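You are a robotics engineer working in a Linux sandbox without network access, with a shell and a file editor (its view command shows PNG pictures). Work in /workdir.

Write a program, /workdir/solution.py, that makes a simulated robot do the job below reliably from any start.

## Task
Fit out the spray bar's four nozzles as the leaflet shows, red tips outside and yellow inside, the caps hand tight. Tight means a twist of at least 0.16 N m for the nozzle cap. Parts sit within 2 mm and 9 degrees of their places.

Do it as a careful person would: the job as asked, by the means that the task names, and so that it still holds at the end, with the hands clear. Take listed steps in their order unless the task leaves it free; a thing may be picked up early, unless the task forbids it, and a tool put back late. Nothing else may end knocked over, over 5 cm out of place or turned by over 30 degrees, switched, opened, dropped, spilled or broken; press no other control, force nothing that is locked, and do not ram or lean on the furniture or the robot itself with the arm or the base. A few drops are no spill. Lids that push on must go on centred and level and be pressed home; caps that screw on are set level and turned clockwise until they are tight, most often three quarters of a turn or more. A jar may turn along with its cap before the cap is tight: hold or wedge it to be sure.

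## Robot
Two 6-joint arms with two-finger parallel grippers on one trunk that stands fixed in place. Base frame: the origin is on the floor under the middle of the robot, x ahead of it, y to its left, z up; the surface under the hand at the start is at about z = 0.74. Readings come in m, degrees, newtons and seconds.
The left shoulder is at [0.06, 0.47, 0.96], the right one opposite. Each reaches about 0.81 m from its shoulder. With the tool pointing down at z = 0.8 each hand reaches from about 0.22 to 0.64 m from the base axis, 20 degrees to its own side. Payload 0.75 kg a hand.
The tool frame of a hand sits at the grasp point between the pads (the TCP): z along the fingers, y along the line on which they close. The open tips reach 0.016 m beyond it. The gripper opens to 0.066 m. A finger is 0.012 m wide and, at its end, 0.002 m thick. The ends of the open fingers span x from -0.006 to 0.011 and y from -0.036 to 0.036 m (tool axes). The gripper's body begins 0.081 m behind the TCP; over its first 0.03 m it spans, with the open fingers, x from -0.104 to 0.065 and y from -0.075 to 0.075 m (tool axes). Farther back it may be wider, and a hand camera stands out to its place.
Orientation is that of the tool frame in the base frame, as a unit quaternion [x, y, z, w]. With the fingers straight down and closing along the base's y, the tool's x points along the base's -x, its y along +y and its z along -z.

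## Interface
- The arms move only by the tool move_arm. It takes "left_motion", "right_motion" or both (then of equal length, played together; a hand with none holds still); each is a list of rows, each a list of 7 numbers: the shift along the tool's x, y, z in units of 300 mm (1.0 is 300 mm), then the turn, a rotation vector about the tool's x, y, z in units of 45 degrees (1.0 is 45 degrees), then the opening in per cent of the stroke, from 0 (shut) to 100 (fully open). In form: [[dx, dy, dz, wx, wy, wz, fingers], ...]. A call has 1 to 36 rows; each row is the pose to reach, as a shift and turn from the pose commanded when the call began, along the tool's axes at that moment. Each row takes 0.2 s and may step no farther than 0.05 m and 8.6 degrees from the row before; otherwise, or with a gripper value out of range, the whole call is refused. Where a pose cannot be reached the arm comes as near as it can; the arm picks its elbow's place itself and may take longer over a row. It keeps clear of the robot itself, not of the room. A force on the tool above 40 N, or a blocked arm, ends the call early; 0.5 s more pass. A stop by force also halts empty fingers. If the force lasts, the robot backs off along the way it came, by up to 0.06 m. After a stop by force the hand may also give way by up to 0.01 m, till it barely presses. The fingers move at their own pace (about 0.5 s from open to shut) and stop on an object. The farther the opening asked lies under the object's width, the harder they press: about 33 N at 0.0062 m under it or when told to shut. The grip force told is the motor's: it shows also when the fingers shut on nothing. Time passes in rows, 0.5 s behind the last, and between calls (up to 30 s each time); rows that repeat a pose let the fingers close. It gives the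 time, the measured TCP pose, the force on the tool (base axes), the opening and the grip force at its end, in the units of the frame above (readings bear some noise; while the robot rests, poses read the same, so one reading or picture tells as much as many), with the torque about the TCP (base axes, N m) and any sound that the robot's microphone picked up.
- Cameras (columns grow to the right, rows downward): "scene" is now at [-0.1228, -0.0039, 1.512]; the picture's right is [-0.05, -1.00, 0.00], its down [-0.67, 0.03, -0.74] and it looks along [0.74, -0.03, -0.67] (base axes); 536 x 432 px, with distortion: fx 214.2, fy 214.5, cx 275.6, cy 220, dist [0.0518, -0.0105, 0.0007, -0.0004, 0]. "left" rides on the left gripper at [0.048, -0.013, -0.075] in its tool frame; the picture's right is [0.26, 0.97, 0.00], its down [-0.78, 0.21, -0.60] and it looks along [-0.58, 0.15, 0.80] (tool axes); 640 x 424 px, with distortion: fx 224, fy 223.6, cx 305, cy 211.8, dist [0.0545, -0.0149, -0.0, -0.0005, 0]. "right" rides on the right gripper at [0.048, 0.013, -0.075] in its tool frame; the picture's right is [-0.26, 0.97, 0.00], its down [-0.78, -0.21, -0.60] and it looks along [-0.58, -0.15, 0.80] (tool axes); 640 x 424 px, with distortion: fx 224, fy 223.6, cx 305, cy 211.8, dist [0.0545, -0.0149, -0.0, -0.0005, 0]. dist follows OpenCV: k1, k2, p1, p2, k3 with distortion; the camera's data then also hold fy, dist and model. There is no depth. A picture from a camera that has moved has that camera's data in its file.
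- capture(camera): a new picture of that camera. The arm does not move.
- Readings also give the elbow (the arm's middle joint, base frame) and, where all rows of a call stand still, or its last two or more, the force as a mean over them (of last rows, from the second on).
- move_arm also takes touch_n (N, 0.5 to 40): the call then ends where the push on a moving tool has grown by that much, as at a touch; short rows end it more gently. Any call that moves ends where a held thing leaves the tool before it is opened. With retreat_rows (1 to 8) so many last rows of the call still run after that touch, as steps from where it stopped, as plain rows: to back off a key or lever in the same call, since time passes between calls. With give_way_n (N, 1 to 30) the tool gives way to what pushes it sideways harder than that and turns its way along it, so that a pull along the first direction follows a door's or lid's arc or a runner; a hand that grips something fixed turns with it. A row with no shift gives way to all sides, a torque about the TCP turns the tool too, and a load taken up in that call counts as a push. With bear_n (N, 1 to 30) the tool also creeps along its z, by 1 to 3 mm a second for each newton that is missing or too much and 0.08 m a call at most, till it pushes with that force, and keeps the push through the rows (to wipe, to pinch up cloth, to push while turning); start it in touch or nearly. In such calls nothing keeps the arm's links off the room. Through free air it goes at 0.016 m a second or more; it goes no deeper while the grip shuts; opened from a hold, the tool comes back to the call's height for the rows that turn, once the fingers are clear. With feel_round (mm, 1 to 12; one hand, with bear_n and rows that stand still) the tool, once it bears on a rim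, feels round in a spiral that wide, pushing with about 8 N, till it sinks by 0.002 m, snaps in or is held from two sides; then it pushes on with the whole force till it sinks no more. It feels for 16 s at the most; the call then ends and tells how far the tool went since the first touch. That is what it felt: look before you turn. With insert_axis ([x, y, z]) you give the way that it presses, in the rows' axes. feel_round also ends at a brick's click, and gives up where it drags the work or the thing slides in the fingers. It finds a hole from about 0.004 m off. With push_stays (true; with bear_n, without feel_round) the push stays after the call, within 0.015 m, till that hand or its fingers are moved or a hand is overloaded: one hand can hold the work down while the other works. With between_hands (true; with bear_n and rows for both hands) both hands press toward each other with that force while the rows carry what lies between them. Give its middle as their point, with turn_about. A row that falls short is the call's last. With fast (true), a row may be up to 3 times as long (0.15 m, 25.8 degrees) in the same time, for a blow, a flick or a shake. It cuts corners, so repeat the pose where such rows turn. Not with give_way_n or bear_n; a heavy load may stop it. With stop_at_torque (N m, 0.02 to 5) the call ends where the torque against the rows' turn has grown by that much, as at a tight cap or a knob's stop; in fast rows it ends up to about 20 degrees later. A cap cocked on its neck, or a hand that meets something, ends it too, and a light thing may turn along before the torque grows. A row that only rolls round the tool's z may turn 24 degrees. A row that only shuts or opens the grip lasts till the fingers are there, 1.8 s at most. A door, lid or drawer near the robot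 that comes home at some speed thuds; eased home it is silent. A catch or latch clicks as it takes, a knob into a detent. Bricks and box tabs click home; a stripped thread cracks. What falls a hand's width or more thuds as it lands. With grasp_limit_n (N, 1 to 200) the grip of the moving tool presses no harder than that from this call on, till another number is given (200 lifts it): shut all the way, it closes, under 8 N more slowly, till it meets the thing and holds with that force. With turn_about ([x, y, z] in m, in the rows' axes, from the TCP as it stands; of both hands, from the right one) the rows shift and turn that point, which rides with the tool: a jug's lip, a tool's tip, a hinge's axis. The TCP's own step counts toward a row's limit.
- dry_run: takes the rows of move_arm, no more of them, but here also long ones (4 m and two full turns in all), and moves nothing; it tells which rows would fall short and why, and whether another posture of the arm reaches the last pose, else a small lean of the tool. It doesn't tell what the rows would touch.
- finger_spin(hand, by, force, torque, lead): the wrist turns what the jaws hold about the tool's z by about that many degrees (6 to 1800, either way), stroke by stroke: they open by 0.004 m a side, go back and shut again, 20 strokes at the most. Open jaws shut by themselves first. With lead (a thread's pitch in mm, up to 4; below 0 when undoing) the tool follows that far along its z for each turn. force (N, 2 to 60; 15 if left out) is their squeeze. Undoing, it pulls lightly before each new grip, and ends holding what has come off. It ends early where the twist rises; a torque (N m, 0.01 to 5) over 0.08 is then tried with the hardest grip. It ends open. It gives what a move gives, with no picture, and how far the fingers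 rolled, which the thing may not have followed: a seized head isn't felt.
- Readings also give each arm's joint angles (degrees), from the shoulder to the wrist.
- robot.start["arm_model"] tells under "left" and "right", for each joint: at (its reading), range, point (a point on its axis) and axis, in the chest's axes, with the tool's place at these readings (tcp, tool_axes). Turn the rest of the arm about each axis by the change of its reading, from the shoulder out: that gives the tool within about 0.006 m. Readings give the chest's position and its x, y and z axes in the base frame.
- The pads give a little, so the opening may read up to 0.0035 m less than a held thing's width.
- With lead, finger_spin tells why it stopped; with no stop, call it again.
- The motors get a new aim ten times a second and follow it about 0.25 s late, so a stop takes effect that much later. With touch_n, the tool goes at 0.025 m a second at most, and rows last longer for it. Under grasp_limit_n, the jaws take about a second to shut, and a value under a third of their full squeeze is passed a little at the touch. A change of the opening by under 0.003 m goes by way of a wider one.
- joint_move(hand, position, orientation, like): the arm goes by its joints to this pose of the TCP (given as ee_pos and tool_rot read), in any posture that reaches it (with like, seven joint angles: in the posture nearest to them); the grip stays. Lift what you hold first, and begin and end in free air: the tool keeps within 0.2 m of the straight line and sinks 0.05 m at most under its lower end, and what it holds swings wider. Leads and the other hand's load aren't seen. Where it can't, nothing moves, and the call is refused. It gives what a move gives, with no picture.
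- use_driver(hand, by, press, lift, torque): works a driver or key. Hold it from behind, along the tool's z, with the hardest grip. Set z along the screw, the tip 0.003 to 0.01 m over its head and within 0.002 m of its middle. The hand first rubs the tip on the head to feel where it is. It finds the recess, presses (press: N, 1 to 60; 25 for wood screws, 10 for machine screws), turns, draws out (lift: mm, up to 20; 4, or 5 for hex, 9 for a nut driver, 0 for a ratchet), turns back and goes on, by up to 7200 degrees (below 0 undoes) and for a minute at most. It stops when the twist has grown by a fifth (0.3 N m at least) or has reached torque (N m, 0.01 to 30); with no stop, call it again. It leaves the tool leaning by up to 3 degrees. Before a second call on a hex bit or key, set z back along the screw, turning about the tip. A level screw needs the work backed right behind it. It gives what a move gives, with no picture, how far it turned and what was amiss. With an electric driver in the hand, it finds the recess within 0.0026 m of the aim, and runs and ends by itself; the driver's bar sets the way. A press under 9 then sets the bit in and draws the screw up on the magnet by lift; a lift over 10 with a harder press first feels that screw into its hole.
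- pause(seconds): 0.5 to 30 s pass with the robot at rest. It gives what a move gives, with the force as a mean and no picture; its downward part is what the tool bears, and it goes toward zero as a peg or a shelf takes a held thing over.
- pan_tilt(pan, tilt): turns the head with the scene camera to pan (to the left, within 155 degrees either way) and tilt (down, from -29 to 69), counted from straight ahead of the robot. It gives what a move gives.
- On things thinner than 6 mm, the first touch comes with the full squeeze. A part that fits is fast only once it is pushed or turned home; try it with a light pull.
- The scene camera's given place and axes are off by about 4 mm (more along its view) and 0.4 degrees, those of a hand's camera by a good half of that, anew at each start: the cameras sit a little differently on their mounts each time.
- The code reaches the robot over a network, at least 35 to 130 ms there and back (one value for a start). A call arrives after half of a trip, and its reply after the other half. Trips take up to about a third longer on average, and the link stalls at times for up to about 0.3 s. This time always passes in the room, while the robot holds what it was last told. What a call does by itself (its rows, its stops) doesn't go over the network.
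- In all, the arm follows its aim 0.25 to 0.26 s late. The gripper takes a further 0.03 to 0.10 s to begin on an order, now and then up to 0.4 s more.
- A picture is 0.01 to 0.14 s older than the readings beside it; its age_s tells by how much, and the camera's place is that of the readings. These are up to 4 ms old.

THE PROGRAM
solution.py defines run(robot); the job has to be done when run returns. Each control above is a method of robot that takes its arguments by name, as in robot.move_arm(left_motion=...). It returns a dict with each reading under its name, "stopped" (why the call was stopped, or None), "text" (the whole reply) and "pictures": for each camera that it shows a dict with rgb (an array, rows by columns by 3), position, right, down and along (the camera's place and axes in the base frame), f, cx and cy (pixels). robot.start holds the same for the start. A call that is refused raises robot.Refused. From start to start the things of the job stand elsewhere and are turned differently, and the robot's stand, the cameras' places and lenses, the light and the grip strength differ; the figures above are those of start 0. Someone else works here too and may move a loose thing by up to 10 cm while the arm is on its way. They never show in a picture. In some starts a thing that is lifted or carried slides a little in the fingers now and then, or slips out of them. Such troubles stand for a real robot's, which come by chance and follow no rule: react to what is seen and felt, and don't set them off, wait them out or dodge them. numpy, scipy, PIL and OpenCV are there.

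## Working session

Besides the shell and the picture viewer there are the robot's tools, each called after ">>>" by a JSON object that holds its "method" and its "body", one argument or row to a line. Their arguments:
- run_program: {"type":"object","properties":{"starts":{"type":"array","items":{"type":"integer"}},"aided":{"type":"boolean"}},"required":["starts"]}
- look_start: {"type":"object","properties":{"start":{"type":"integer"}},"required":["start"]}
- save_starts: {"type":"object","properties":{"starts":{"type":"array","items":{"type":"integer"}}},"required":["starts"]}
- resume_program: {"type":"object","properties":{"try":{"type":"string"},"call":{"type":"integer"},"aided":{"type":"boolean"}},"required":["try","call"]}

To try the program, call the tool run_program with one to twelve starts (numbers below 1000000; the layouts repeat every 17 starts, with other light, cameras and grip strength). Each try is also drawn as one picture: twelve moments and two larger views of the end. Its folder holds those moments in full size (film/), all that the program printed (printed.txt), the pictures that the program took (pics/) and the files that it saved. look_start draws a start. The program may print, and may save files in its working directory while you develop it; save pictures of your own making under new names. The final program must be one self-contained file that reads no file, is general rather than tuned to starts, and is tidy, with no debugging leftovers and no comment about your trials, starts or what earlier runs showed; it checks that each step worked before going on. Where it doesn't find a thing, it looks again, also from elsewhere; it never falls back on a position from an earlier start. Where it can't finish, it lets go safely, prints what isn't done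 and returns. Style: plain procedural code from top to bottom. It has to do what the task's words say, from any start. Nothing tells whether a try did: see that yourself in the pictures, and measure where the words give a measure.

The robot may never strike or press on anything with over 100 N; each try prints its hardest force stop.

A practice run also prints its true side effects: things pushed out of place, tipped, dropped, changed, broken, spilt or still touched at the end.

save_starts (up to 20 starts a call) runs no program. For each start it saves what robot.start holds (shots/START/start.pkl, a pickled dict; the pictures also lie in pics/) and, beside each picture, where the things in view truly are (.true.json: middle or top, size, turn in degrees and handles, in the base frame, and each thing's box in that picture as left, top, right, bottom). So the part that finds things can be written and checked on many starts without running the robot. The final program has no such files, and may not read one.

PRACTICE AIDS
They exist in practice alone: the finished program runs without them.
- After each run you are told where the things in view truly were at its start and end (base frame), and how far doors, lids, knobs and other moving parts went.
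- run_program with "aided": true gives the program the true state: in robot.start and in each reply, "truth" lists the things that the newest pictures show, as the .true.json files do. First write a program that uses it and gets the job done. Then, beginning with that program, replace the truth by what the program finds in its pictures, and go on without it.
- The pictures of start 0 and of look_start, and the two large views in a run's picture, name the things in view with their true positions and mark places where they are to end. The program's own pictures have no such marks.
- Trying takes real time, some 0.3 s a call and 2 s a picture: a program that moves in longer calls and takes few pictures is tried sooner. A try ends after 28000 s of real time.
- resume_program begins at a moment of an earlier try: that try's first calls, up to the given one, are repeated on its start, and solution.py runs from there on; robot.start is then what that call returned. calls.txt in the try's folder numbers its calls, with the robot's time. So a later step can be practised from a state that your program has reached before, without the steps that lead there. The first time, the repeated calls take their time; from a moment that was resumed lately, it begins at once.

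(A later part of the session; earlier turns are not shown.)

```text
truly, at the start (base frame, m): nozzle strainer middle [0.453, 0.103, 0.766], turned -117.0 degrees; swirl core middle [0.423, 0.233, 0.758], turned -99.0 degrees; nozzle strainer middle [0.54, 0.0, 0.766], turned 73.0 degrees; swirl core middle [0.542, 0.082, 0.758], turned 36.0 degrees; yellow spray tip middle [0.528, -0.171, 0.761], turned 46.0 degrees; nozzle strainer middle [0.389, -0.021, 0.766], turned 21.0 degrees; swirl core middle [0.436, 0.047, 0.758], turned -102.0 degrees; nozzle strainer middle [0.439, 0.298, 0.766], turned 146.0 degrees; swirl core middle [0.529, 0.281, 0.758], turned 97.0 degrees; red spray tip middle [0.346, -0.223, 0.748], turned 108.0 degrees; nozzle cap middle [0.405, -0.359, 0.749], turned -107.0 degrees; nozzle cap middle [0.465, -0.326, 0.749], turned -9.0 degrees; nozzle cap middle [0.51, -0.117, 0.763], turned 22.0 degrees; nozzle cap middle [0.549, -0.359, 0.749], turned 138.0 degrees; spray bar board middle [0.505, 0.01, 0.752], turned -90.0 degrees; spray bar pipe middle [0.595, 0.01, 0.781], turned -90.0 degrees
truly, at the end (base frame, m): red spray tip middle [0.581, 0.145, 0.811], turned 30.0 degrees; yellow spray tip middle [0.58, 0.055, 0.811], turned -133.0 degrees; nozzle cap middle [0.58, -0.125, 0.803], turned 160.0 degrees; nozzle cap middle [0.58, 0.055, 0.803], turned -68.0 degrees; nozzle cap middle [0.58, 0.145, 0.803], turned -18.0 degrees; nozzle cap middle [0.58, -0.035, 0.803], turned -122.0 degrees; spark plug packet middle [0.48, -0.475, 0.75], turned -6.0 degrees; service kit box left front ear middle [0.426, -0.58, 0.741], turned to -0.0 degrees (shut 90.0, open 0.0); service kit box left side middle [0.514, -0.58, 0.741], turned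 to 0.0 degrees (shut 90.0, open 0.0); service kit box inner wall middle [0.375, -0.7, 0.741], turned to -0.0 degrees (shut 90.0, open 0.0); service kit box wall top middle [0.401, -0.7, 0.741], turned to -0.0 degrees (shut 90.0, open 0.0); service kit box front wall middle [0.428, -0.7, 0.741], turned to -0.0 degrees (shut 90.0, open 0.0); fuel filter packet middle [0.6, -0.475, 0.75], turned -85.0 degrees; blue spray tip middle [0.49, -0.234, 0.761], turned -90.0 degrees; service kit box left back ear middle [0.598, -0.58, 0.741], turned to 0.0 degrees (shut 90.0, open 0.0); service kit box middle [0.514, -0.7, 0.741], turned -90.0 degrees
truly, parts that move: service kit box left front ear turns from 90 (shut) to 0 (open) degrees: -0 at the start, -0 to -0 on the way, -0 at the end; service kit box left side turns from 90 (shut) to 0 (open) degrees: 0 at the start, 0 to 0 on the way, 0 at the end; service kit box inner wall turns from 90 (shut) to 0 (open) degrees: -0 at the start, -0 to -0 on the way, -0 at the end; service kit box wall top turns from 90 (shut) to 0 (open) degrees: -0 at the start, -0 to -0 on the way, -0 at the end; service kit box left back ear turns from 90 (shut) to 0 (open) degrees: 0 at the start, 0 to 0 on the way, 0 at the end; service kit box front wall turns from 90 (shut) to 0 (open) degrees: -0 at the start, -0 to -0 on the way, -0 at the end
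Trouble at nozzle 1: a strainer is not where it was.
All four nozzles are fitted out, and their caps are tight.

start 3013: the program ran to its end; ended at 1911 s after 875 calls; force stops 0; side effects: none; picture: runs/049_start3013/film.png
truly, at the start (base frame, m): nozzle strainer middle [0.306, -0.089, 0.766], turned -142.0 degrees; swirl core middle [0.345, 0.064, 0.758], turned 93.0 degrees; nozzle strainer middle [0.481, 0.364, 0.766], turned -127.0 degrees; swirl core middle [0.442, 0.349, 0.758], turned -67.0 degrees; yellow spray tip middle [0.421, -0.031, 0.761], turned -51.0 degrees; nozzle strainer middle [0.481, -0.067, 0.766], turned -111.0 degrees; swirl core middle [0.346, 0.406, 0.744], turned -118.0 degrees; yellow spray tip middle [0.323, 0.109, 0.761], turned -95.0 degrees; nozzle strainer middle [0.272, 0.227, 0.746], turned 84.0 degrees; swirl core middle [0.322, 0.322, 0.758], turned -109.0 degrees; red spray tip middle [0.483, -0.291, 0.748], turned 23.0 degrees; nozzle cap middle [0.35, -0.279, 0.756], turned 157.0 degrees; nozzle cap middle [0.417, 0.118, 0.763], turned -95.0 degrees; nozzle cap middle [0.343, 0.004, 0.763], turned -3.0 degrees; nozzle cap middle [0.392, -0.175, 0.763], turned -56.0 degrees; spray bar board middle [0.455, 0.06, 0.752], turned -90.0 degrees
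truly, at the end (base frame, m): yellow spray tip middle [0.531, 0.016, 0.811], turned -31.0 degrees; red spray tip middle [0.53, 0.196, 0.811], turned -176.0 degrees; nozzle cap middle [0.53, -0.074, 0.803], turned -132.0 degrees; nozzle cap middle [0.531, 0.196, 0.803], turned 155.0 degrees; nozzle cap middle [0.53, 0.106, 0.803], turned -63.0 degrees; nozzle cap middle [0.53, 0.016, 0.803], turned 71.0 degrees; service kit box left front ear middle [0.376, -0.53, 0.741], turned to -0.0 degrees (shut 90.0, open 0.0); spark plug packet middle [0.43, -0.425, 0.75], turned -6.0 degrees; service kit box left side middle [0.463, -0.53, 0.741], turned to 0.0 degrees (shut 90.0, open 0.0); service kit box inner wall middle [0.325, -0.65, 0.741], turned to -0.0 degrees (shut 90.0, open 0.0); service kit box wall top middle [0.351, -0.65, 0.741], turned to -0.0 degrees (shut 90.0, open 0.0); service kit box front wall middle [0.378, -0.65, 0.741], turned to -0.0 degrees (shut 90.0, open 0.0); service kit box middle [0.463, -0.65, 0.741], turned -90.0 degrees; fuel filter packet middle [0.55, -0.425, 0.75], turned -85.0 degrees; service kit box left back ear middle [0.548, -0.53, 0.741], turned to 0.0 degrees (shut 90.0, open 0.0); service kit box back wall middle [0.549, -0.65, 0.741], turned to -0.0 degrees (shut 90.0, open 0.0)
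truly, parts that move: service kit box left front ear turns from 90 (shut) to 0 (open) degrees: -0 at the start, -0 to -0 on the way, -0 at the end; service kit box left side turns from 90 (shut) to 0 (open) degrees: 0 at the start, 0 to 0 on the way, 0 at the end; service kit box inner wall turns from 90 (shut) to 0 (open) degrees: -0 at the start, -0 to -0 on the way, -0 at the end; service kit box wall top turns from 90 (shut) to 0 (open) degrees: -0 at the start, -0 to -0 on the way, -0 at the end; service kit box front wall turns from 90 (shut) to 0 (open) degrees: -0 at the start, -0 to -0 on the way, -0 at the end; service kit box left back ear turns from 90 (shut) to 0 (open) degrees: 0 at the start, 0 to 0 on the way, 0 at the end; service kit box left lid wing turns from 90 (shut) to 0 (open) degrees: 0 at the start, 0 to 0 on the way, 0 at the end; service kit box back wall turns from 90 (shut) to 0 (open) degrees: -0 at the start, -0 to -0 on the way, -0 at the end
All four nozzles are fitted out, and their caps are tight.

start 3014: the program ran to its end; ended at 2017 s after 919 calls; force stops 0; side effects: none; picture: runs/049_start3014/film.png
truly, at the start (base frame, m): nozzle strainer middle [0.579, 0.273, 0.766], turned -114.0 degrees; swirl core middle [0.544, -0.199, 0.758], turned 69.0 degrees; nozzle strainer middle [0.538, 0.021, 0.766], turned -24.0 degrees; swirl core middle [0.478, -0.181, 0.758], turned 17.0 degrees; yellow spray tip middle [0.542, -0.302, 0.761], turned -5.0 degrees; nozzle strainer middle [0.521, 0.318, 0.766], turned -140.0 degrees; swirl core middle [0.371, 0.178, 0.758], turned -43.0 degrees; nozzle strainer middle [0.335, 0.121, 0.752], turned -95.0 degrees; swirl core middle [0.347, 0.089, 0.747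], turned 30.0 degrees; red spray tip middle [0.41, 0.02, 0.761], turned 7.0 degrees; nozzle cap middle [0.398, 0.082, 0.763], turned 120.0 degrees; nozzle cap middle [0.51, 0.179, 0.763], turned 157.0 degrees; nozzle cap middle [0.332, -0.253, 0.755], turned -83.0 degrees; nozzle cap middle [0.468, -0.344, 0.749], turned 36.0 degrees; blue spray tip middle [0.49, -0.05, 0.761], turned -90.0 degrees; spray bar board middle [0.505, 0.01, 0.752], turned -90.0 degrees
truly, at the end (base frame, m): red spray tip middle [0.58, 0.146, 0.811], turned -99.0 degrees; yellow spray tip middle [0.58, 0.056, 0.811], turned 122.0 degrees; yellow spray tip middle [0.58, -0.035, 0.811], turned -180.0 degrees; red spray tip middle [0.58, -0.124, 0.811], turned 30.0 degrees; nozzle cap middle [0.58, 0.055, 0.803], turned -143.0 degrees; nozzle cap middle [0.58, 0.145, 0.803], turned 109.0 degrees; nozzle cap middle [0.58, -0.125, 0.803], turned -123.0 degrees; nozzle cap middle [0.58, -0.035, 0.803], turned -123.0 degrees; spark plug packet middle [0.48, -0.475, 0.75], turned -6.0 degrees; service kit box left front ear middle [0.426, -0.58, 0.741], turned to -0.0 degrees (shut 90.0, open 0.0); service kit box left side middle [0.513, -0.58, 0.741], turned to 0.0 degrees (shut 90.0, open 0.0); service kit box inner wall middle [0.375, -0.7, 0.741], turned to -0.0 degrees (shut 90.0, open 0.0); service kit box wall top middle [0.401, -0.7, 0.741], turned to -0.0 degrees (shut 90.0, open 0.0); service kit box front wall middle [0.428, -0.7, 0.741], turned to -0.0 degrees (shut 90.0, open 0.0); fuel filter packet middle [0.6, -0.475, 0.75], turned -85.0 degrees; blue spray tip middle [0.49, -0.234, 0.761], turned -90.0 degrees
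truly, parts that move: service kit box left front ear turns from 90 (shut) to 0 (open) degrees: -0 at the start, -0 to -0 on the way, -0 at the end; service kit box left side turns from 90 (shut) to 0 (open) degrees: 0 at the start, 0 to 0 on the way, 0 at the end; service kit box left back ear turns from 90 (shut) to 0 (open) degrees: 0 at the start, 0 to 0 on the way, 0 at the end; service kit box left lid wing turns from 90 (shut) to 0 (open) degrees: 0 at the start, 0 to 0 on the way, 0 at the end; service kit box inner wall turns from 90 (shut) to 0 (open) degrees: -0 at the start, -0 to -0 on the way, -0 at the end; service kit box wall top turns from 90 (shut) to 0 (open) degrees: -0 at the start, -0 to -0 on the way, -0 at the end; service kit box front wall turns from 90 (shut) to 0 (open) degrees: -0 at the start, -0 to -0 on the way, -0 at the end
All four nozzles are fitted out, and their caps are tight.

start 3015: the program ran to its end; ended at 2100 s after 892 calls; force stops 0; side effects: none; picture: runs/049_start3015/film.png
truly, at the start (base frame, m): nozzle strainer middle [0.357, 0.259, 0.766], turned 73.0 degrees; swirl core middle [0.297, -0.244, 0.747], turned 167.0 degrees; nozzle strainer middle [0.46, 0.25, 0.766], turned 118.0 degrees; swirl core middle [0.408, 0.061, 0.758], turned 100.0 degrees; yellow spray tip middle [0.487, -0.23, 0.761], turned 85.0 degrees; nozzle strainer middle [0.327, -0.116, 0.766], turned -88.0 degrees; swirl core middle [0.307, 0.186, 0.758], turned 178.0 degrees; yellow spray tip middle [0.408, -0.206, 0.761], turned -112.0 degrees; nozzle strainer middle [0.404, 0.22, 0.766], turned 111.0 degrees; swirl core middle [0.345, 0.048, 0.758], turned -97.0 degrees; red spray tip middle [0.29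, -0.16, 0.748], turned 18.0 degrees; nozzle cap middle [0.288, -0.012, 0.755], turned -86.0 degrees; nozzle cap middle [0.379, -0.141, 0.763], turned -109.0 degrees; nozzle cap middle [0.35, -0.265, 0.763], turned -38.0 degrees; nozzle cap middle [0.42, -0.022, 0.763], turned 42.0 degrees; blue spray tip middle [0.44, -0.1, 0.761], turned -90.0 degrees
truly, at the end (base frame, m): red spray tip middle [0.53, -0.175, 0.811], turned -179.0 degrees; yellow spray tip middle [0.53, -0.085, 0.811], turned 121.0 degrees; yellow spray tip middle [0.531, 0.005, 0.811], turned 27.0 degrees; red spray tip middle [0.53, 0.095, 0.811], turned -93.0 degrees; nozzle cap middle [0.53, 0.095, 0.803], turned -5.0 degrees; nozzle cap middle [0.53, -0.085, 0.803], turned -59.0 degrees; nozzle cap middle [0.53, -0.175, 0.803], turned 122.0 degrees; nozzle cap middle [0.53, 0.005, 0.803], turned 28.0 degrees; spark plug packet middle [0.43, -0.525, 0.75], turned -6.0 degrees; service kit box left front ear middle [0.376, -0.63, 0.741], turned to -0.0 degrees (shut 90.0, open 0.0); service kit box left side middle [0.463, -0.63, 0.741], turned to 0.0 degrees (shut 90.0, open 0.0); blue spray tip middle [0.44, -0.284, 0.761], turned -90.0 degrees; fuel filter packet middle [0.55, -0.525, 0.75], turned -85.0 degrees; service kit box left back ear middle [0.548, -0.63, 0.741], turned to 0.0 degrees (shut 90.0, open 0.0); service kit box inner wall middle [0.325, -0.75, 0.741], turned to -0.0 degrees (shut 90.0, open 0.0); service kit box wall top middle [0.351, -0.75, 0.741], turned to -0.0 degrees (shut 90.0, open 0.0)
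truly, parts that move: service kit box left front ear turns from 90 (shut) to 0 (open) degrees: -0 at the start, -0 to -0 on the way, -0 at the end; service kit box left side turns from 90 (shut) to 0 (open) degrees: 0 at the start, 0 to 0 on the way, 0 at the end; service kit box left back ear turns from 90 (shut) to 0 (open) degrees: 0 at the start, 0 to 0 on the way, 0 at the end; service kit box inner wall turns from 90 (shut) to 0 (open) degrees: -0 at the start, -0 to -0 on the way, -0 at the end; service kit box wall top turns from 90 (shut) to 0 (open) degrees: -0 at the start, -0 to -0 on the way, -0 at the end; service kit box front wall turns from 90 (shut) to 0 (open) degrees: -0 at the start, -0 to -0 on the way, -0 at the end; service kit box left lid wing turns from 90 (shut) to 0 (open) degrees: 0 at the start, 0 to 0 on the way, 0 at the end; service kit box back wall turns from 90 (shut) to 0 (open) degrees: -0 at the start, -0 to -0 on the way, -0 at the end
Trouble at nozzle 1: a cap is not where it was.
All four nozzles are fitted out, and their caps are tight.

start 3016: the program ran to its end; ended at 1664 s after 785 calls; force stops 0; side effects: none; picture: runs/049_start3016/film.png
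truly, at the start (base frame, m): nozzle strainer middle [0.48, 0.346, 0.752], turned 98.0 degrees; swirl core middle [0.42, 0.011, 0.758], turned 33.0 degrees; red spray tip middle [0.37, -0.09, 0.761], turned 18.0 degrees; nozzle strainer middle [0.371, 0.149, 0.766], turned 126.0 degrees; swirl core middle [0.501, 0.035, 0.758], turned 11.0 degrees; nozzle strainer middle [0.398, 0.309, 0.766], turned 160.0 degrees; swirl core middle [0.544, 0.326, 0.758], turned -88.0 degrees; yellow spray tip middle [0.384, -0.026, 0.761], turned -114.0 degrees; nozzle strainer middle [0.532, 0.193, 0.766], turned 164.0 degrees; swirl core middle [0.338, 0.232, 0.744], turned 26.0 degrees; red spray tip middle [0.375, 0.085, 0.761], turned 48.0 degrees; nozzle cap middle [0.515, -0.334, 0.749], turned -174.0 degrees; nozzle cap middle [0.579, -0.209, 0.763], turned -114.0 degrees; nozzle cap middle [0.435, -0.059, 0.763], turned -154.0 degrees; nozzle cap middle [0.418, -0.286, 0.763], turned 91.0 degrees; blue spray tip middle [0.49, -0.05, 0.761], turned -90.0 degrees
truly, at the end (base frame, m): yellow spray tip middle [0.58, 0.056, 0.811], turned -139.0 degrees; nozzle cap middle [0.58, -0.124, 0.803], turned 171.0 degrees; nozzle cap middle [0.58, 0.056, 0.803], turned -152.0 degrees; nozzle cap middle [0.58, 0.146, 0.803], turned 169.0 degrees; nozzle cap middle [0.58, -0.034, 0.803], turned -33.0 degrees; spark plug packet middle [0.48, -0.475, 0.75], turned -6.0 degrees; service kit box left front ear middle [0.426, -0.58, 0.741], turned to -0.0 degrees (shut 90.0, open 0.0); service kit box left side middle [0.513, -0.58, 0.741], turned to 0.0 degrees (shut 90.0, open 0.0); service kit box inner wall middle [0.375, -0.7, 0.741], turned to -0.0 degrees (shut 90.0, open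 0.0); service kit box wall top middle [0.401, -0.7, 0.741], turned to -0.0 degrees (shut 90.0, open 0.0); service kit box front wall middle [0.428, -0.7, 0.741], turned to -0.0 degrees (shut 90.0, open 0.0); fuel filter packet middle [0.6, -0.475, 0.75], turned -85.0 degrees; service kit box left back ear middle [0.598, -0.58, 0.741], turned to 0.0 degrees (shut 90.0, open 0.0); blue spray tip middle [0.49, -0.234, 0.761], turned -90.0 degrees; service kit box middle [0.513, -0.7, 0.741], turned -90.0 degrees; service kit box back wall middle [0.599, -0.7, 0.741], turned to -0.0 degrees (shut 90.0, open 0.0)
truly, parts that move: service kit box left front ear turns from 90 (shut) to 0 (open) degrees: -0 at the start, -0 to -0 on the way, -0 at the end; service kit box left side turns from 90 (shut) to 0 (open) degrees: 0 at the start, 0 to 0 on the way, 0 at the end; service kit box inner wall turns from 90 (shut) to 0 (open) degrees: -0 at the start, -0 to -0 on the way, -0 at the end; service kit box wall top turns from 90 (shut) to 0 (open) degrees: -0 at the start, -0 to -0 on the way, -0 at the end; service kit box front wall turns from 90 (shut) to 0 (open) degrees: -0 at the start, -0 to -0 on the way, -0 at the end; service kit box left back ear turns from 90 (shut) to 0 (open) degrees: 0 at the start, 0 to 0 on the way, 0 at the end; service kit box back wall turns from 90 (shut) to 0 (open) degrees: -0 at the start, -0 to -0 on the way, -0 at the end
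All four nozzles are fitted out, and their caps are tight.

start 3017: the program ran to its end; ended at 2115 s after 943 calls; force stops 0; side effects: none; picture: runs/049_start3017/film.png
truly, at the start (base frame, m): nozzle strainer middle [0.407, 0.243, 0.766], turned -29.0 degrees; swirl core middle [0.293, 0.014, 0.744], turned -111.0 degrees; red spray tip middle [0.531, -0.34, 0.761], turned 84.0 degrees; nozzle strainer middle [0.316, 0.193, 0.766], turned -152.0 degrees; swirl core middle [0.507, 0.139, 0.758], turned -91.0 degrees; yellow spray tip middle [0.393, -0.078, 0.761], turned -73.0 degrees; nozzle strainer middle [0.479, -0.163, 0.766], turned 103.0 degrees; swirl core middle [0.429, 0.072, 0.758], turned 39.0 degrees; yellow spray tip middle [0.288, -0.21, 0.748], turned -19.0 degrees; swirl core middle [0.505, 0.216, 0.758], turned 165.0 degrees; red spray tip middle [0.328, -0.237, 0.761], turned 33.0 degrees; nozzle cap middle [0.356, -0.398, 0.749], turned 41.0 degrees; nozzle cap middle [0.281, -0.093, 0.755], turned 87.0 degrees; nozzle cap middle [0.369, -0.033, 0.763], turned 143.0 degrees; nozzle cap middle [0.335, -0.316, 0.763], turned 178.0 degrees; blue spray tip middle [0.44, -0.1, 0.761], turned -90.0 degrees
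truly, at the end (base frame, m): red spray tip middle [0.53, -0.175, 0.811], turned 178.0 degrees; yellow spray tip middle [0.531, 0.005, 0.811], turned -57.0 degrees; yellow spray tip middle [0.53, -0.085, 0.811], turned -178.0 degrees; red spray tip middle [0.531, 0.095, 0.811], turned -62.0 degrees; nozzle cap middle [0.53, -0.175, 0.803], turned -146.0 degrees; nozzle cap middle [0.53, 0.005, 0.803], turned -169.0 degrees; nozzle cap middle [0.53, 0.095, 0.803], turned 139.0 degrees; nozzle cap middle [0.53, -0.085, 0.803], turned -36.0 degrees; spark plug packet middle [0.43, -0.525, 0.75], turned -6.0 degrees; service kit box left front ear middle [0.376, -0.63, 0.741], turned to -0.0 degrees (shut 90.0, open 0.0); service kit box left side middle [0.463, -0.63, 0.741], turned to 0.0 degrees (shut 90.0, open 0.0); blue spray tip middle [0.44, -0.284, 0.761], turned -90.0 degrees; fuel filter packet middle [0.55, -0.525, 0.75], turned -85.0 degrees; service kit box left back ear middle [0.548, -0.63, 0.741], turned to 0.0 degrees (shut 90.0, open 0.0); service kit box inner wall middle [0.325, -0.75, 0.741], turned to -0.0 degrees (shut 90.0, open 0.0); service kit box wall top middle [0.351, -0.75, 0.741], turned to -0.0 degrees (shut 90.0, open 0.0)
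truly, parts that move: service kit box left front ear turns from 90 (shut) to 0 (open) degrees: -0 at the start, -0 to -0 on the way, -0 at the end; service kit box left side turns from 90 (shut) to 0 (open) degrees: 0 at the start, 0 to 0 on the way, 0 at the end; service kit box left back ear turns from 90 (shut) to 0 (open) degrees: 0 at the start, 0 to 0 on the way, 0 at the end; service kit box inner wall turns from 90 (shut) to 0 (open) degrees: -0 at the start, -0 to -0 on the way, -0 at the end; service kit box wall top turns from 90 (shut) to 0 (open) degrees: -0 at the start, -0 to -0 on the way, -0 at the end; service kit box front wall turns from 90 (shut) to 0 (open) degrees: -0 at the start, -0 to -0 on the way, -0 at the end; service kit box left lid wing turns from 90 (shut) to 0 (open) degrees: 0 at the start, 0 to 0 on the way, 0 at the end; service kit box back wall turns from 90 (shut) to 0 (open) degrees: -0 at the start, -0 to -0 on the way, -0 at the end
Trouble at nozzle 2: the fingers missed a yellow tip.
All four nozzles are fitted out, and their caps are tight.

start 3018: the program ran to its end; ended at 1996 s after 900 calls; force stops 0; side effects: none; picture: runs/049_start3018/film.png
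truly, at the start (base frame, m): nozzle strainer middle [0.56, 0.312, 0.766], turned 176.0 degrees; swirl core middle [0.421, 0.008, 0.758], turned -156.0 degrees; red spray tip middle [0.404, 0.043, 0.761], turned 95.0 degrees; nozzle strainer middle [0.38, 0.09, 0.766], turned 145.0 degrees; swirl core middle [0.532, 0.176, 0.758], turned 107.0 degrees; yellow spray tip middle [0.384, -0.364, 0.748], turned -60.0 degrees; nozzle strainer middle [0.344, 0.111, 0.752], turned -12.0 degrees; swirl core middle [0.414, -0.038, 0.758], turned 107.0 degrees; yellow spray tip middle [0.383, -0.264, 0.761], turned 5.0 degrees; nozzle strainer middle [0.455, 0.312, 0.766], turned 142.0 degrees; swirl core middle [0.367, 0.019, 0.758], turned -96.0 degrees; red spray tip middle [0.404, -0.086, 0.761], turned 50.0 degrees; nozzle cap middle [0.361, -0.061, 0.763], turned 162.0 degrees; nozzle cap middle [0.478, -0.361, 0.749], turned -2.0 degrees; nozzle cap middle [0.531, -0.28, 0.763], turned -160.0 degrees; nozzle cap middle [0.431, -0.281, 0.763], turned 165.0 degrees
truly, at the end (base frame, m): red spray tip middle [0.581, 0.145, 0.811], turned 51.0 degrees; yellow spray tip middle [0.58, -0.035, 0.811], turned -88.0 degrees; yellow spray tip middle [0.58, 0.055, 0.811], turned -146.0 degrees; red spray tip middle [0.579, -0.125, 0.811], turned 122.0 degrees; nozzle cap middle [0.58, 0.145, 0.803], turned 155.0 degrees; nozzle cap middle [0.58, -0.125, 0.803], turned 95.0 degrees; nozzle cap middle [0.58, 0.055, 0.803], turned -171.0 degrees; nozzle cap middle [0.58, -0.035, 0.803], turned -141.0 degrees; spark plug packet middle [0.48, -0.475, 0.75], turned -6.0 degrees; service kit box left front ear middle [0.426, -0.58, 0.741], turned to -0.0 degrees (shut 90.0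, open 0.0); service kit box left side middle [0.513, -0.58, 0.741], turned to 0.0 degrees (shut 90.0, open 0.0); service kit box inner wall middle [0.375, -0.7, 0.741], turned to -0.0 degrees (shut 90.0, open 0.0); service kit box wall top middle [0.401, -0.7, 0.741], turned to -0.0 degrees (shut 90.0, open 0.0); service kit box front wall middle [0.428, -0.7, 0.741], turned to -0.0 degrees (shut 90.0, open 0.0); fuel filter packet middle [0.6, -0.475, 0.75], turned -85.0 degrees; blue spray tip middle [0.49, -0.234, 0.761], turned -90.0 degrees
truly, parts that move: service kit box left front ear turns from 90 (shut) to 0 (open) degrees: -0 at the start, -0 to -0 on the way, -0 at the end; service kit box left side turns from 90 (shut) to 0 (open) degrees: 0 at the start, 0 to 0 on the way, 0 at the end; service kit box inner wall turns from 90 (shut) to 0 (open) degrees: -0 at the start, -0 to -0 on the way, -0 at the end; service kit box wall top turns from 90 (shut) to 0 (open) degrees: -0 at the start, -0 to -0 on the way, -0 at the end; service kit box front wall turns from 90 (shut) to 0 (open) degrees: -0 at the start, -0 to -0 on the way, -0 at the end; service kit box left back ear turns from 90 (shut) to 0 (open) degrees: 0 at the start, 0 to 0 on the way, 0 at the end
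Trouble at nozzle 3: the fingers missed a strainer.
All four nozzles are fitted out, and their caps are tight.

start 3019: the program ran to its end; ended at 2170 s after 941 calls; force stops 0; side effects: none; picture: runs/049_start3019/film.png
truly, at the start (base frame, m): nozzle strainer middle [0.466, 0.399, 0.746], turned 130.0 degrees; swirl core middle [0.412, 0.187, 0.758], turned 51.0 degrees; red spray tip middle [0.37, 0.095, 0.761], turned -120.0 degrees; nozzle strainer middle [0.34, 0.241, 0.766], turned -163.0 degrees; yellow spray tip middle [0.382, 0.015, 0.761], turned -47.0 degrees; nozzle strainer middle [0.316, 0.001, 0.766], turned -41.0 degrees; swirl core middle [0.507, 0.254, 0.758], turned 38.0 degrees; yellow spray tip middle [0.37, -0.175, 0.761], turned -46.0 degrees; nozzle strainer middle [0.277, 0.156, 0.746], turned -49.0 degrees; swirl core middle [0.489, 0.149, 0.758], turned 161.0 degrees; red spray tip middle [0.468, -0.287, 0.748], turned -163.0 degrees; nozzle cap middle [0.318, -0.279, 0.749], turned -54.0 degrees; nozzle cap middle [0.405, -0.096, 0.763], turned -70.0 degrees; nozzle cap middle [0.294, 0.095, 0.757], turned -25.0 degrees; nozzle cap middle [0.308, -0.129, 0.763], turned -34.0 degrees; blue spray tip middle [0.44, -0.184, 0.761], turned -90.0 degrees
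truly, at the end (base frame, m): red spray tip middle [0.531, 0.196, 0.811], turned -147.0 degrees; yellow spray tip middle [0.531, 0.106, 0.811], turned -87.0 degrees; yellow spray tip middle [0.531, 0.016, 0.811], turned 62.0 degrees; red spray tip middle [0.531, -0.074, 0.811], turned -26.0 degrees; nozzle cap middle [0.53, -0.074, 0.803], turned 97.0 degrees; nozzle cap middle [0.53, 0.106, 0.803], turned -28.0 degrees; nozzle cap middle [0.53, 0.196, 0.803], turned 172.0 degrees; nozzle cap middle [0.53, 0.016, 0.803], turned -147.0 degrees; service kit box left front ear middle [0.376, -0.53, 0.741], turned to -0.0 degrees (shut 90.0, open 0.0); spark plug packet middle [0.43, -0.425, 0.75], turned -6.0 degrees; service kit box left side middle [0.464, -0.53, 0.741], turned to 0.0 degrees (shut 90.0, open 0.0); service kit box wall top middle [0.351, -0.65, 0.741], turned to -0.0 degrees (shut 90.0, open 0.0); service kit box inner wall middle [0.325, -0.65, 0.741], turned to -0.0 degrees (shut 90.0, open 0.0); service kit box front wall middle [0.378, -0.65, 0.741], turned to -0.0 degrees (shut 90.0, open 0.0); fuel filter packet middle [0.55, -0.425, 0.75], turned -85.0 degrees; service kit box left back ear middle [0.548, -0.53, 0.741], turned to 0.0 degrees (shut 90.0, open 0.0)
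truly, parts that move: service kit box left front ear turns from 90 (shut) to 0 (open) degrees: -0 at the start, -0 to -0 on the way, -0 at the end; service kit box left side turns from 90 (shut) to 0 (open) degrees: 0 at the start, 0 to 0 on the way, 0 at the end; service kit box inner wall turns from 90 (shut) to 0 (open) degrees: -0 at the start, -0 to -0 on the way, -0 at the end; service kit box wall top turns from 90 (shut) to 0 (open) degrees: -0 at the start, -0 to -0 on the way, -0 at the end; service kit box front wall turns from 90 (shut) to 0 (open) degrees: -0 at the start, -0 to -0 on the way, -0 at the end; service kit box left back ear turns from 90 (shut) to 0 (open) degrees: 0 at the start, 0 to 0 on the way, 0 at the end
Trouble at nozzle 4: a strainer is not where it was.
All four nozzles are fitted out, and their caps are tight.

start 3020: the program ran to its end; ended at 2147 s after 919 calls; force stops 0; side effects: none; picture: runs/049_start3020/film.png
truly, at the start (base frame, m): nozzle strainer middle [0.47, 0.207, 0.766], turned 119.0 degrees; swirl core middle [0.501, 0.345, 0.758], turned -122.0 degrees; red spray tip middle [0.37, 0.147, 0.761], turned -38.0 degrees; nozzle strainer middle [0.364, 0.244, 0.766], turned -54.0 degrees; swirl core middle [0.409, 0.064, 0.758], turned 145.0 degrees; yellow spray tip middle [0.513, -0.251, 0.761], turned -95.0 degrees; nozzle strainer middle [0.534, 0.289, 0.766], turned 146.0 degrees; swirl core middle [0.376, -0.092, 0.758], turned -147.0 degrees; yellow spray tip middle [0.347, 0.204, 0.748], turned 71.0 degrees; nozzle strainer middle [0.434, 0.268, 0.766], turned 143.0 degrees; swirl core middle [0.434, 0.345, 0.758], turned -84.0 degrees; red spray tip middle [0.532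, -0.204, 0.761], turned 14.0 degrees; nozzle cap middle [0.434, -0.247, 0.763], turned 134.0 degrees; nozzle cap middle [0.497, 0.085, 0.763], turned 10.0 degrees; nozzle cap middle [0.368, -0.036, 0.763], turned 47.0 degrees; nozzle cap middle [0.481, -0.054, 0.763], turned 151.0 degrees
truly, at the end (base frame, m): red spray tip middle [0.581, 0.195, 0.811], turned -92.0 degrees; yellow spray tip middle [0.581, 0.015, 0.811], turned -62.0 degrees; nozzle cap middle [0.58, -0.075, 0.803], turned 6.0 degrees; nozzle cap middle [0.58, 0.195, 0.803], turned -39.0 degrees; nozzle cap middle [0.58, 0.105, 0.803], turned 43.0 degrees; nozzle cap middle [0.58, 0.015, 0.803], turned -150.0 degrees; service kit box left front ear middle [0.426, -0.53, 0.741], turned to -0.0 degrees (shut 90.0, open 0.0); spark plug packet middle [0.48, -0.425, 0.75], turned -6.0 degrees; service kit box inner wall middle [0.375, -0.65, 0.741], turned to -0.0 degrees (shut 90.0, open 0.0); service kit box wall top middle [0.401, -0.65, 0.741], turned to -0.0 degrees (shut 90.0, open 0.0); service kit box left side middle [0.513, -0.53, 0.741], turned to 0.0 degrees (shut 90.0, open 0.0); service kit box front wall middle [0.428, -0.65, 0.741], turned to -0.0 degrees (shut 90.0, open 0.0); service kit box middle [0.513, -0.65, 0.741], turned -90.0 degrees; fuel filter packet middle [0.6, -0.425, 0.75], turned -85.0 degrees; service kit box left back ear middle [0.598, -0.53, 0.741], turned to 0.0 degrees (shut 90.0, open 0.0); service kit box right front ear middle [0.426, -0.77, 0.741], turned to -0.0 degrees (shut 90.0, open 0.0)
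truly, parts that move: service kit box left front ear turns from 90 (shut) to 0 (open) degrees: -0 at the start, -0 to -0 on the way, -0 at the end; service kit box left side turns from 90 (shut) to 0 (open) degrees: 0 at the start, 0 to 0 on the way, 0 at the end; service kit box inner wall turns from 90 (shut) to 0 (open) degrees: -0 at the start, -0 to -0 on the way, -0 at the end; service kit box wall top turns from 90 (shut) to 0 (open) degrees: -0 at the start, -0 to -0 on the way, -0 at the end; service kit box front wall turns from 90 (shut) to 0 (open) degrees: -0 at the start, -0 to -0 on the way, -0 at the end; service kit box left back ear turns from 90 (shut) to 0 (open) degrees: 0 at the start, 0 to 0 on the way, 0 at the end; service kit box right front ear turns from 90 (shut) to 0 (open) degrees: -0 at the start, -0 to -0 on the way, -0 at the end
Trouble at nozzle 3: a strainer is not where it was.
All four nozzles are fitted out, and their caps are tight.
```

```bash
cd /workdir && cmp solution.py old/solution_049.py && echo same; python3 t58.py 049; ls -la v/a.png; python3 t60.py 049 | tail -30
```

```text
same
3009 0123012301230123
3010 0123012301230123
3011 0123012301230123
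3012 0123012301230123
3013 0123012301230123
3014 0123012301230123
3015 0123012301230123
3016 0123012301230123
3017 0123012301230123
3018 0123012301230123
3019 0123012301230123
3020 0123012301230123
-rw-r--r-- 1 agent agent 2818508 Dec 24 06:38 v/a.png
3009 111111111111  | n3 1.0mm 0.4deg | n3 1.8mm 0.3deg | n3 1.0mm 0.2deg | n3 1.6mm 0.2deg
3010 111111111111  | n3 3.9mm 0.3deg | n3 3.2mm 0.5deg | n3 1.3mm 0.4deg | n3 1.1mm 0.1deg
3011 111111111111  | n3 1.0mm 0.3deg | n3 1.0mm 0.2deg | n3 1.4mm 0.2deg | n3 0.9mm 0.2deg
3012 111111111111  | n3 0.9mm 0.2deg | n3 0.6mm 0.2deg | n3 1.7mm 0.3deg | n3 0.6mm 0.3deg
3013 111111211111  | n3 1.9mm 0.3deg | n3 2.5mm 0.2deg | n3 2.2mm 0.7deg | n3 1.6mm 0.1deg
3014 113111111111  | n3 1.4mm 0.5deg | n3 5.7mm 0.8deg | n3 1.9mm 0.2deg | n3 2.5mm 0.1deg
3015 111112111111  | n3 2.9mm 0.4deg | n3 4.4mm 0.5deg | n3 1.5mm 0.3deg | n3 3.8mm 0.5deg
3016 111111111111  | n3 2.6mm 0.4deg | n3 2.3mm 0.5deg | n3 1.3mm 0.2deg | n3 1.4mm 0.6deg
3017 111121111111  | n3 0.9mm 0.2deg | n3 0.6mm 0.2deg | n3 1.2mm 0.4deg | n3 1.2mm 0.2deg
3018 112111111111  | n3 1.2mm 0.6deg | n3 3.0mm 0.6deg | n3 1.5mm 0.1deg | n3 0.5mm 0.1deg
3019 111111111111  | n3 2.1mm 0.2deg | n3 0.8mm 0.4deg | n3 1.6mm 0.4deg | n3 1.9mm 0.2deg
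3020 111121111111  | n3 2.1mm 0.7deg | n3 1.5mm 0.2deg | n3 3.4mm 0.5deg | n3 1.8mm 0.1deg
```

View /workdir/v/a.png

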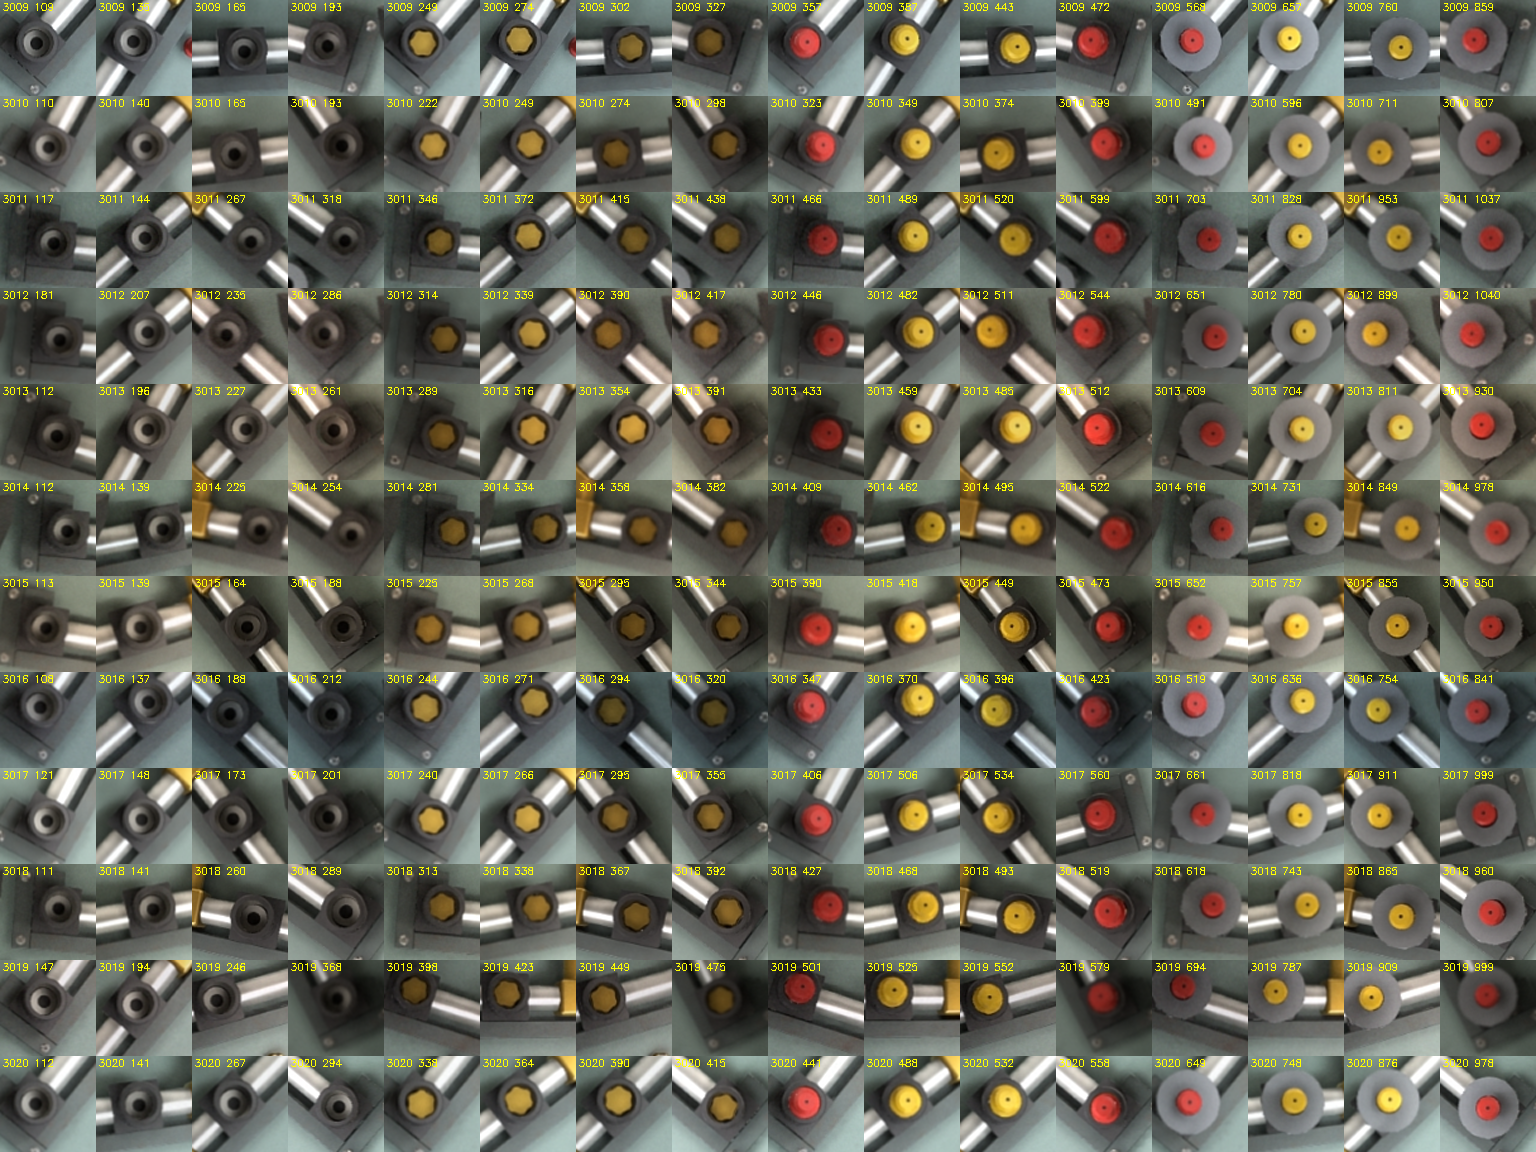

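```bash
cd /workdir && cat t59.py; python3 t59.py 049; ls -la v/a.png
```

```text
# the three pictures before each repeated survey
import sys,glob,os,cv2,numpy as np
rows=[]
for d in sorted(sum([glob.glob(f'runs/{r}_*') for r in sys.argv[1:]],[])):
    fs=sorted(glob.glob(d+'/pics/*.png'),key=lambda f:int(os.path.basename(f).split('_')[0]))
    for i,f in enumerate(fs):
        if 'scene' in f and i>10:
            row=[]
            for g in fs[i-2:i]:
                im=cv2.resize(cv2.imread(g)[60:340,110:510],(360,252)); cv2.putText(im,d[-4:]+' '+os.path.basename(g),(3,14),0,0.5,(0,255,255),1); row.append(im)
            rows.append(np.hstack(row+[np.full((252,8,3),255,np.uint8)]))
if len(rows)%2: rows.append(rows[0]*0)
cv2.imwrite('v/a.png',np.vstack([np.hstack(rows[i:i+2]) for i in range(0,len(rows),2)]))
-rw-r--r-- 1 agent agent 1669306 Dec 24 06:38 v/a.png
```

View /workdir/v/a.png

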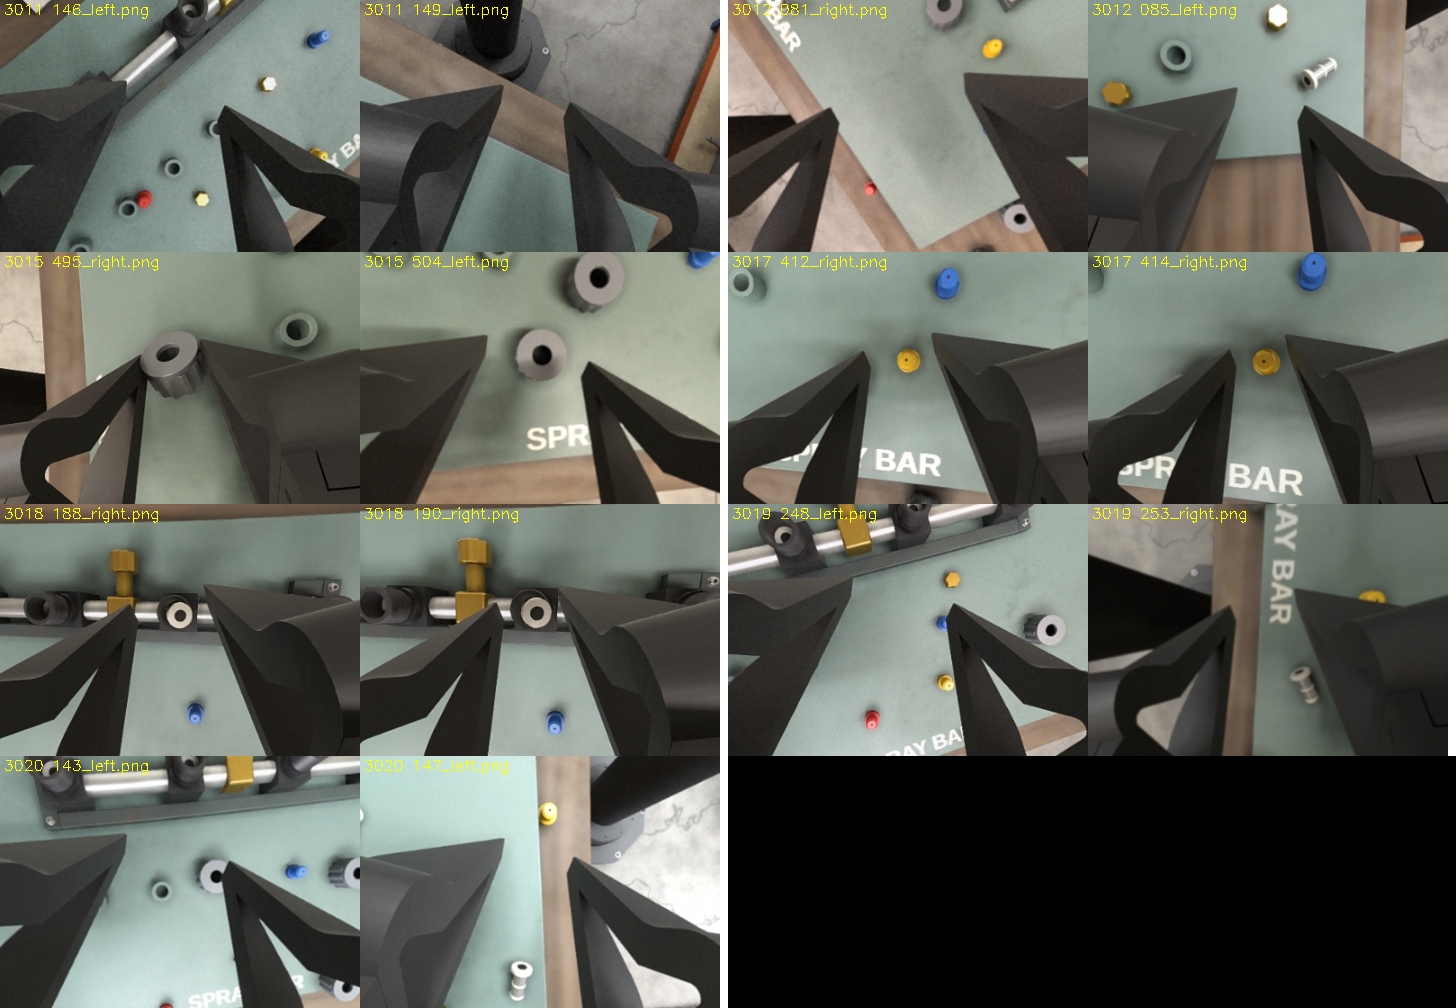

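```bash
cd /workdir && ls runs/049_*3018* | head; for s in 3015 3017 3018; do echo == $s; cat runs/049_*$s/printed.txt; done; echo; grep -nE '^ *(18[0-9]|19[0-9]|20[0-2])\b' runs/049_*3018/calls.txt | cut -c1-220; echo; grep -nE '^ *(41[0-9]|42[0-4])\b' runs/049_*3017/calls.txt | cut -c1-220; echo; grep -nE '^ *(49[3-9]|50[0-9])\b' runs/049_*3015/calls.txt | cut -c1-220; ls runs/049_*3018/pics | grep png | awk -F_ '$1>=160 && $1<=262' | tr '\n' ' '; echo; ls runs/049_*3017/pics | grep png | awk -F_ '$1>=405 && $1<=506' | tr '\n' ' '; echo; ls runs/049_*3015/pics | grep png | awk -F_ '$1>=480 && $1<=580' | tr '\n' ' '
```

```text
calls.txt
film
film.png
pics
printed.txt
solution.py
== 3015
Trouble at nozzle 1: a cap is not where it was.
All four nozzles are fitted out, and their caps are tight.
== 3017
Trouble at nozzle 2: the fingers missed a yellow tip.
All four nozzles are fitted out, and their caps are tight.
== 3018
Trouble at nozzle 3: the fingers missed a strainer.
All four nozzles are fitted out, and their caps are tight.

180:180 385.1 s move_arm
181:181 385.1 s capture
182:182 388.2 s move_arm
183:183 388.3 s capture
184:184 394.0 s move_arm
185:185 394.1 s capture
186:186 396.2 s move_arm
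187:187 396.3 s capture
188:188 398.3 s move_arm
189:189 398.4 s capture
190:190 400.8 s move_arm
191:191 400.9 s capture
192:192 403.1 s move_arm
193:193 403.2 s capture
194:194 409.3 s move_arm
195:195 417.5 s move_arm
196:196 418.6 s move_arm
197:197 418.8 s capture
198:198 420.8 s move_arm
199:199 420.9 s capture
200:200 423.0 s move_arm
201:201 423.1 s capture
202:202 425.2 s move_arm

410:410 808.9 s move_arm
411:411 816.8 s move_arm
412:412 819.4 s move_arm
413:413 819.4 s capture
414:414 821.8 s move_arm
415:415 821.9 s capture
416:416 823.9 s move_arm
417:417 824.0 s capture
418:418 826.1 s move_arm
419:419 826.1 s capture
420:420 828.6 s move_arm
421:421 828.6 s capture
422:422 835.5 s move_arm
423:423 835.6 s capture
424:424 837.6 s move_arm

493:493 1078.1 s move_arm
494:494 1078.2 s capture
495:495 1080.3 s move_arm
496:496 1080.4 s capture
497:497 1082.5 s move_arm
498:498 1082.6 s capture
499:499 1085.1 s move_arm
500:500 1085.2 s capture
501:501 1092.0 s move_arm
502:502 1092.1 s capture
503:503 1094.2 s move_arm
504:504 1094.3 s capture
505:505 1096.4 s move_arm
506:506 1096.6 s capture
507:507 1103.5 s move_arm
508:508 1103.6 s capture
509:509 1105.7 s move_arm
170_right.png 173_right.png 182_right.png 184_right.png 188_right.png 190_right.png 198_scene.png 201_left.png 203_left.png 205_left.png 207_left.png 210_left.png 212_left.png 214_left.png 216_left.png 218_left.png 221_left.png 223_left.png 225_left.png 227_left.png 232_right.png 234_right.png 236_right.png 238_right.png 240_right.png 242_right.png 244_right.png 247_right.png 249_right.png 251_right.png 253_right.png 255_right.png 260_right.png 262_right.png 
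406_left.png 408_left.png 412_right.png 414_right.png 422_scene.png 425_left.png 427_left.png 429_left.png 431_left.png 433_left.png 435_left.png 437_left.png 439_left.png 441_left.png 444_left.png 446_left.png 448_left.png 450_left.png 452_left.png 456_right.png 458_right.png 460_right.png 462_right.png 464_right.png 466_right.png 469_right.png 471_right.png 473_right.png 475_right.png 477_right.png 479_right.png 481_right.png 483_right.png 487_right.png 489_right.png 494_right.png 497_right.png 506_left.png 
481_right.png 484_right.png 486_right.png 488_right.png 495_right.png 504_left.png 507_scene.png 510_left.png 512_left.png 514_left.png 516_left.png 518_left.png 520_left.png 522_left.png 524_left.png 526_left.png 528_left.png 530_left.png 532_left.png 534_left.png 536_left.png 541_right.png 543_right.png 545_right.png 547_right.png 549_right.png 551_right.png 553_right.png 555_right.png 557_right.png 559_right.png 561_right.png 563_right.png 565_right.png 567_right.png 571_left.png 573_left.png 580_left.png 
```

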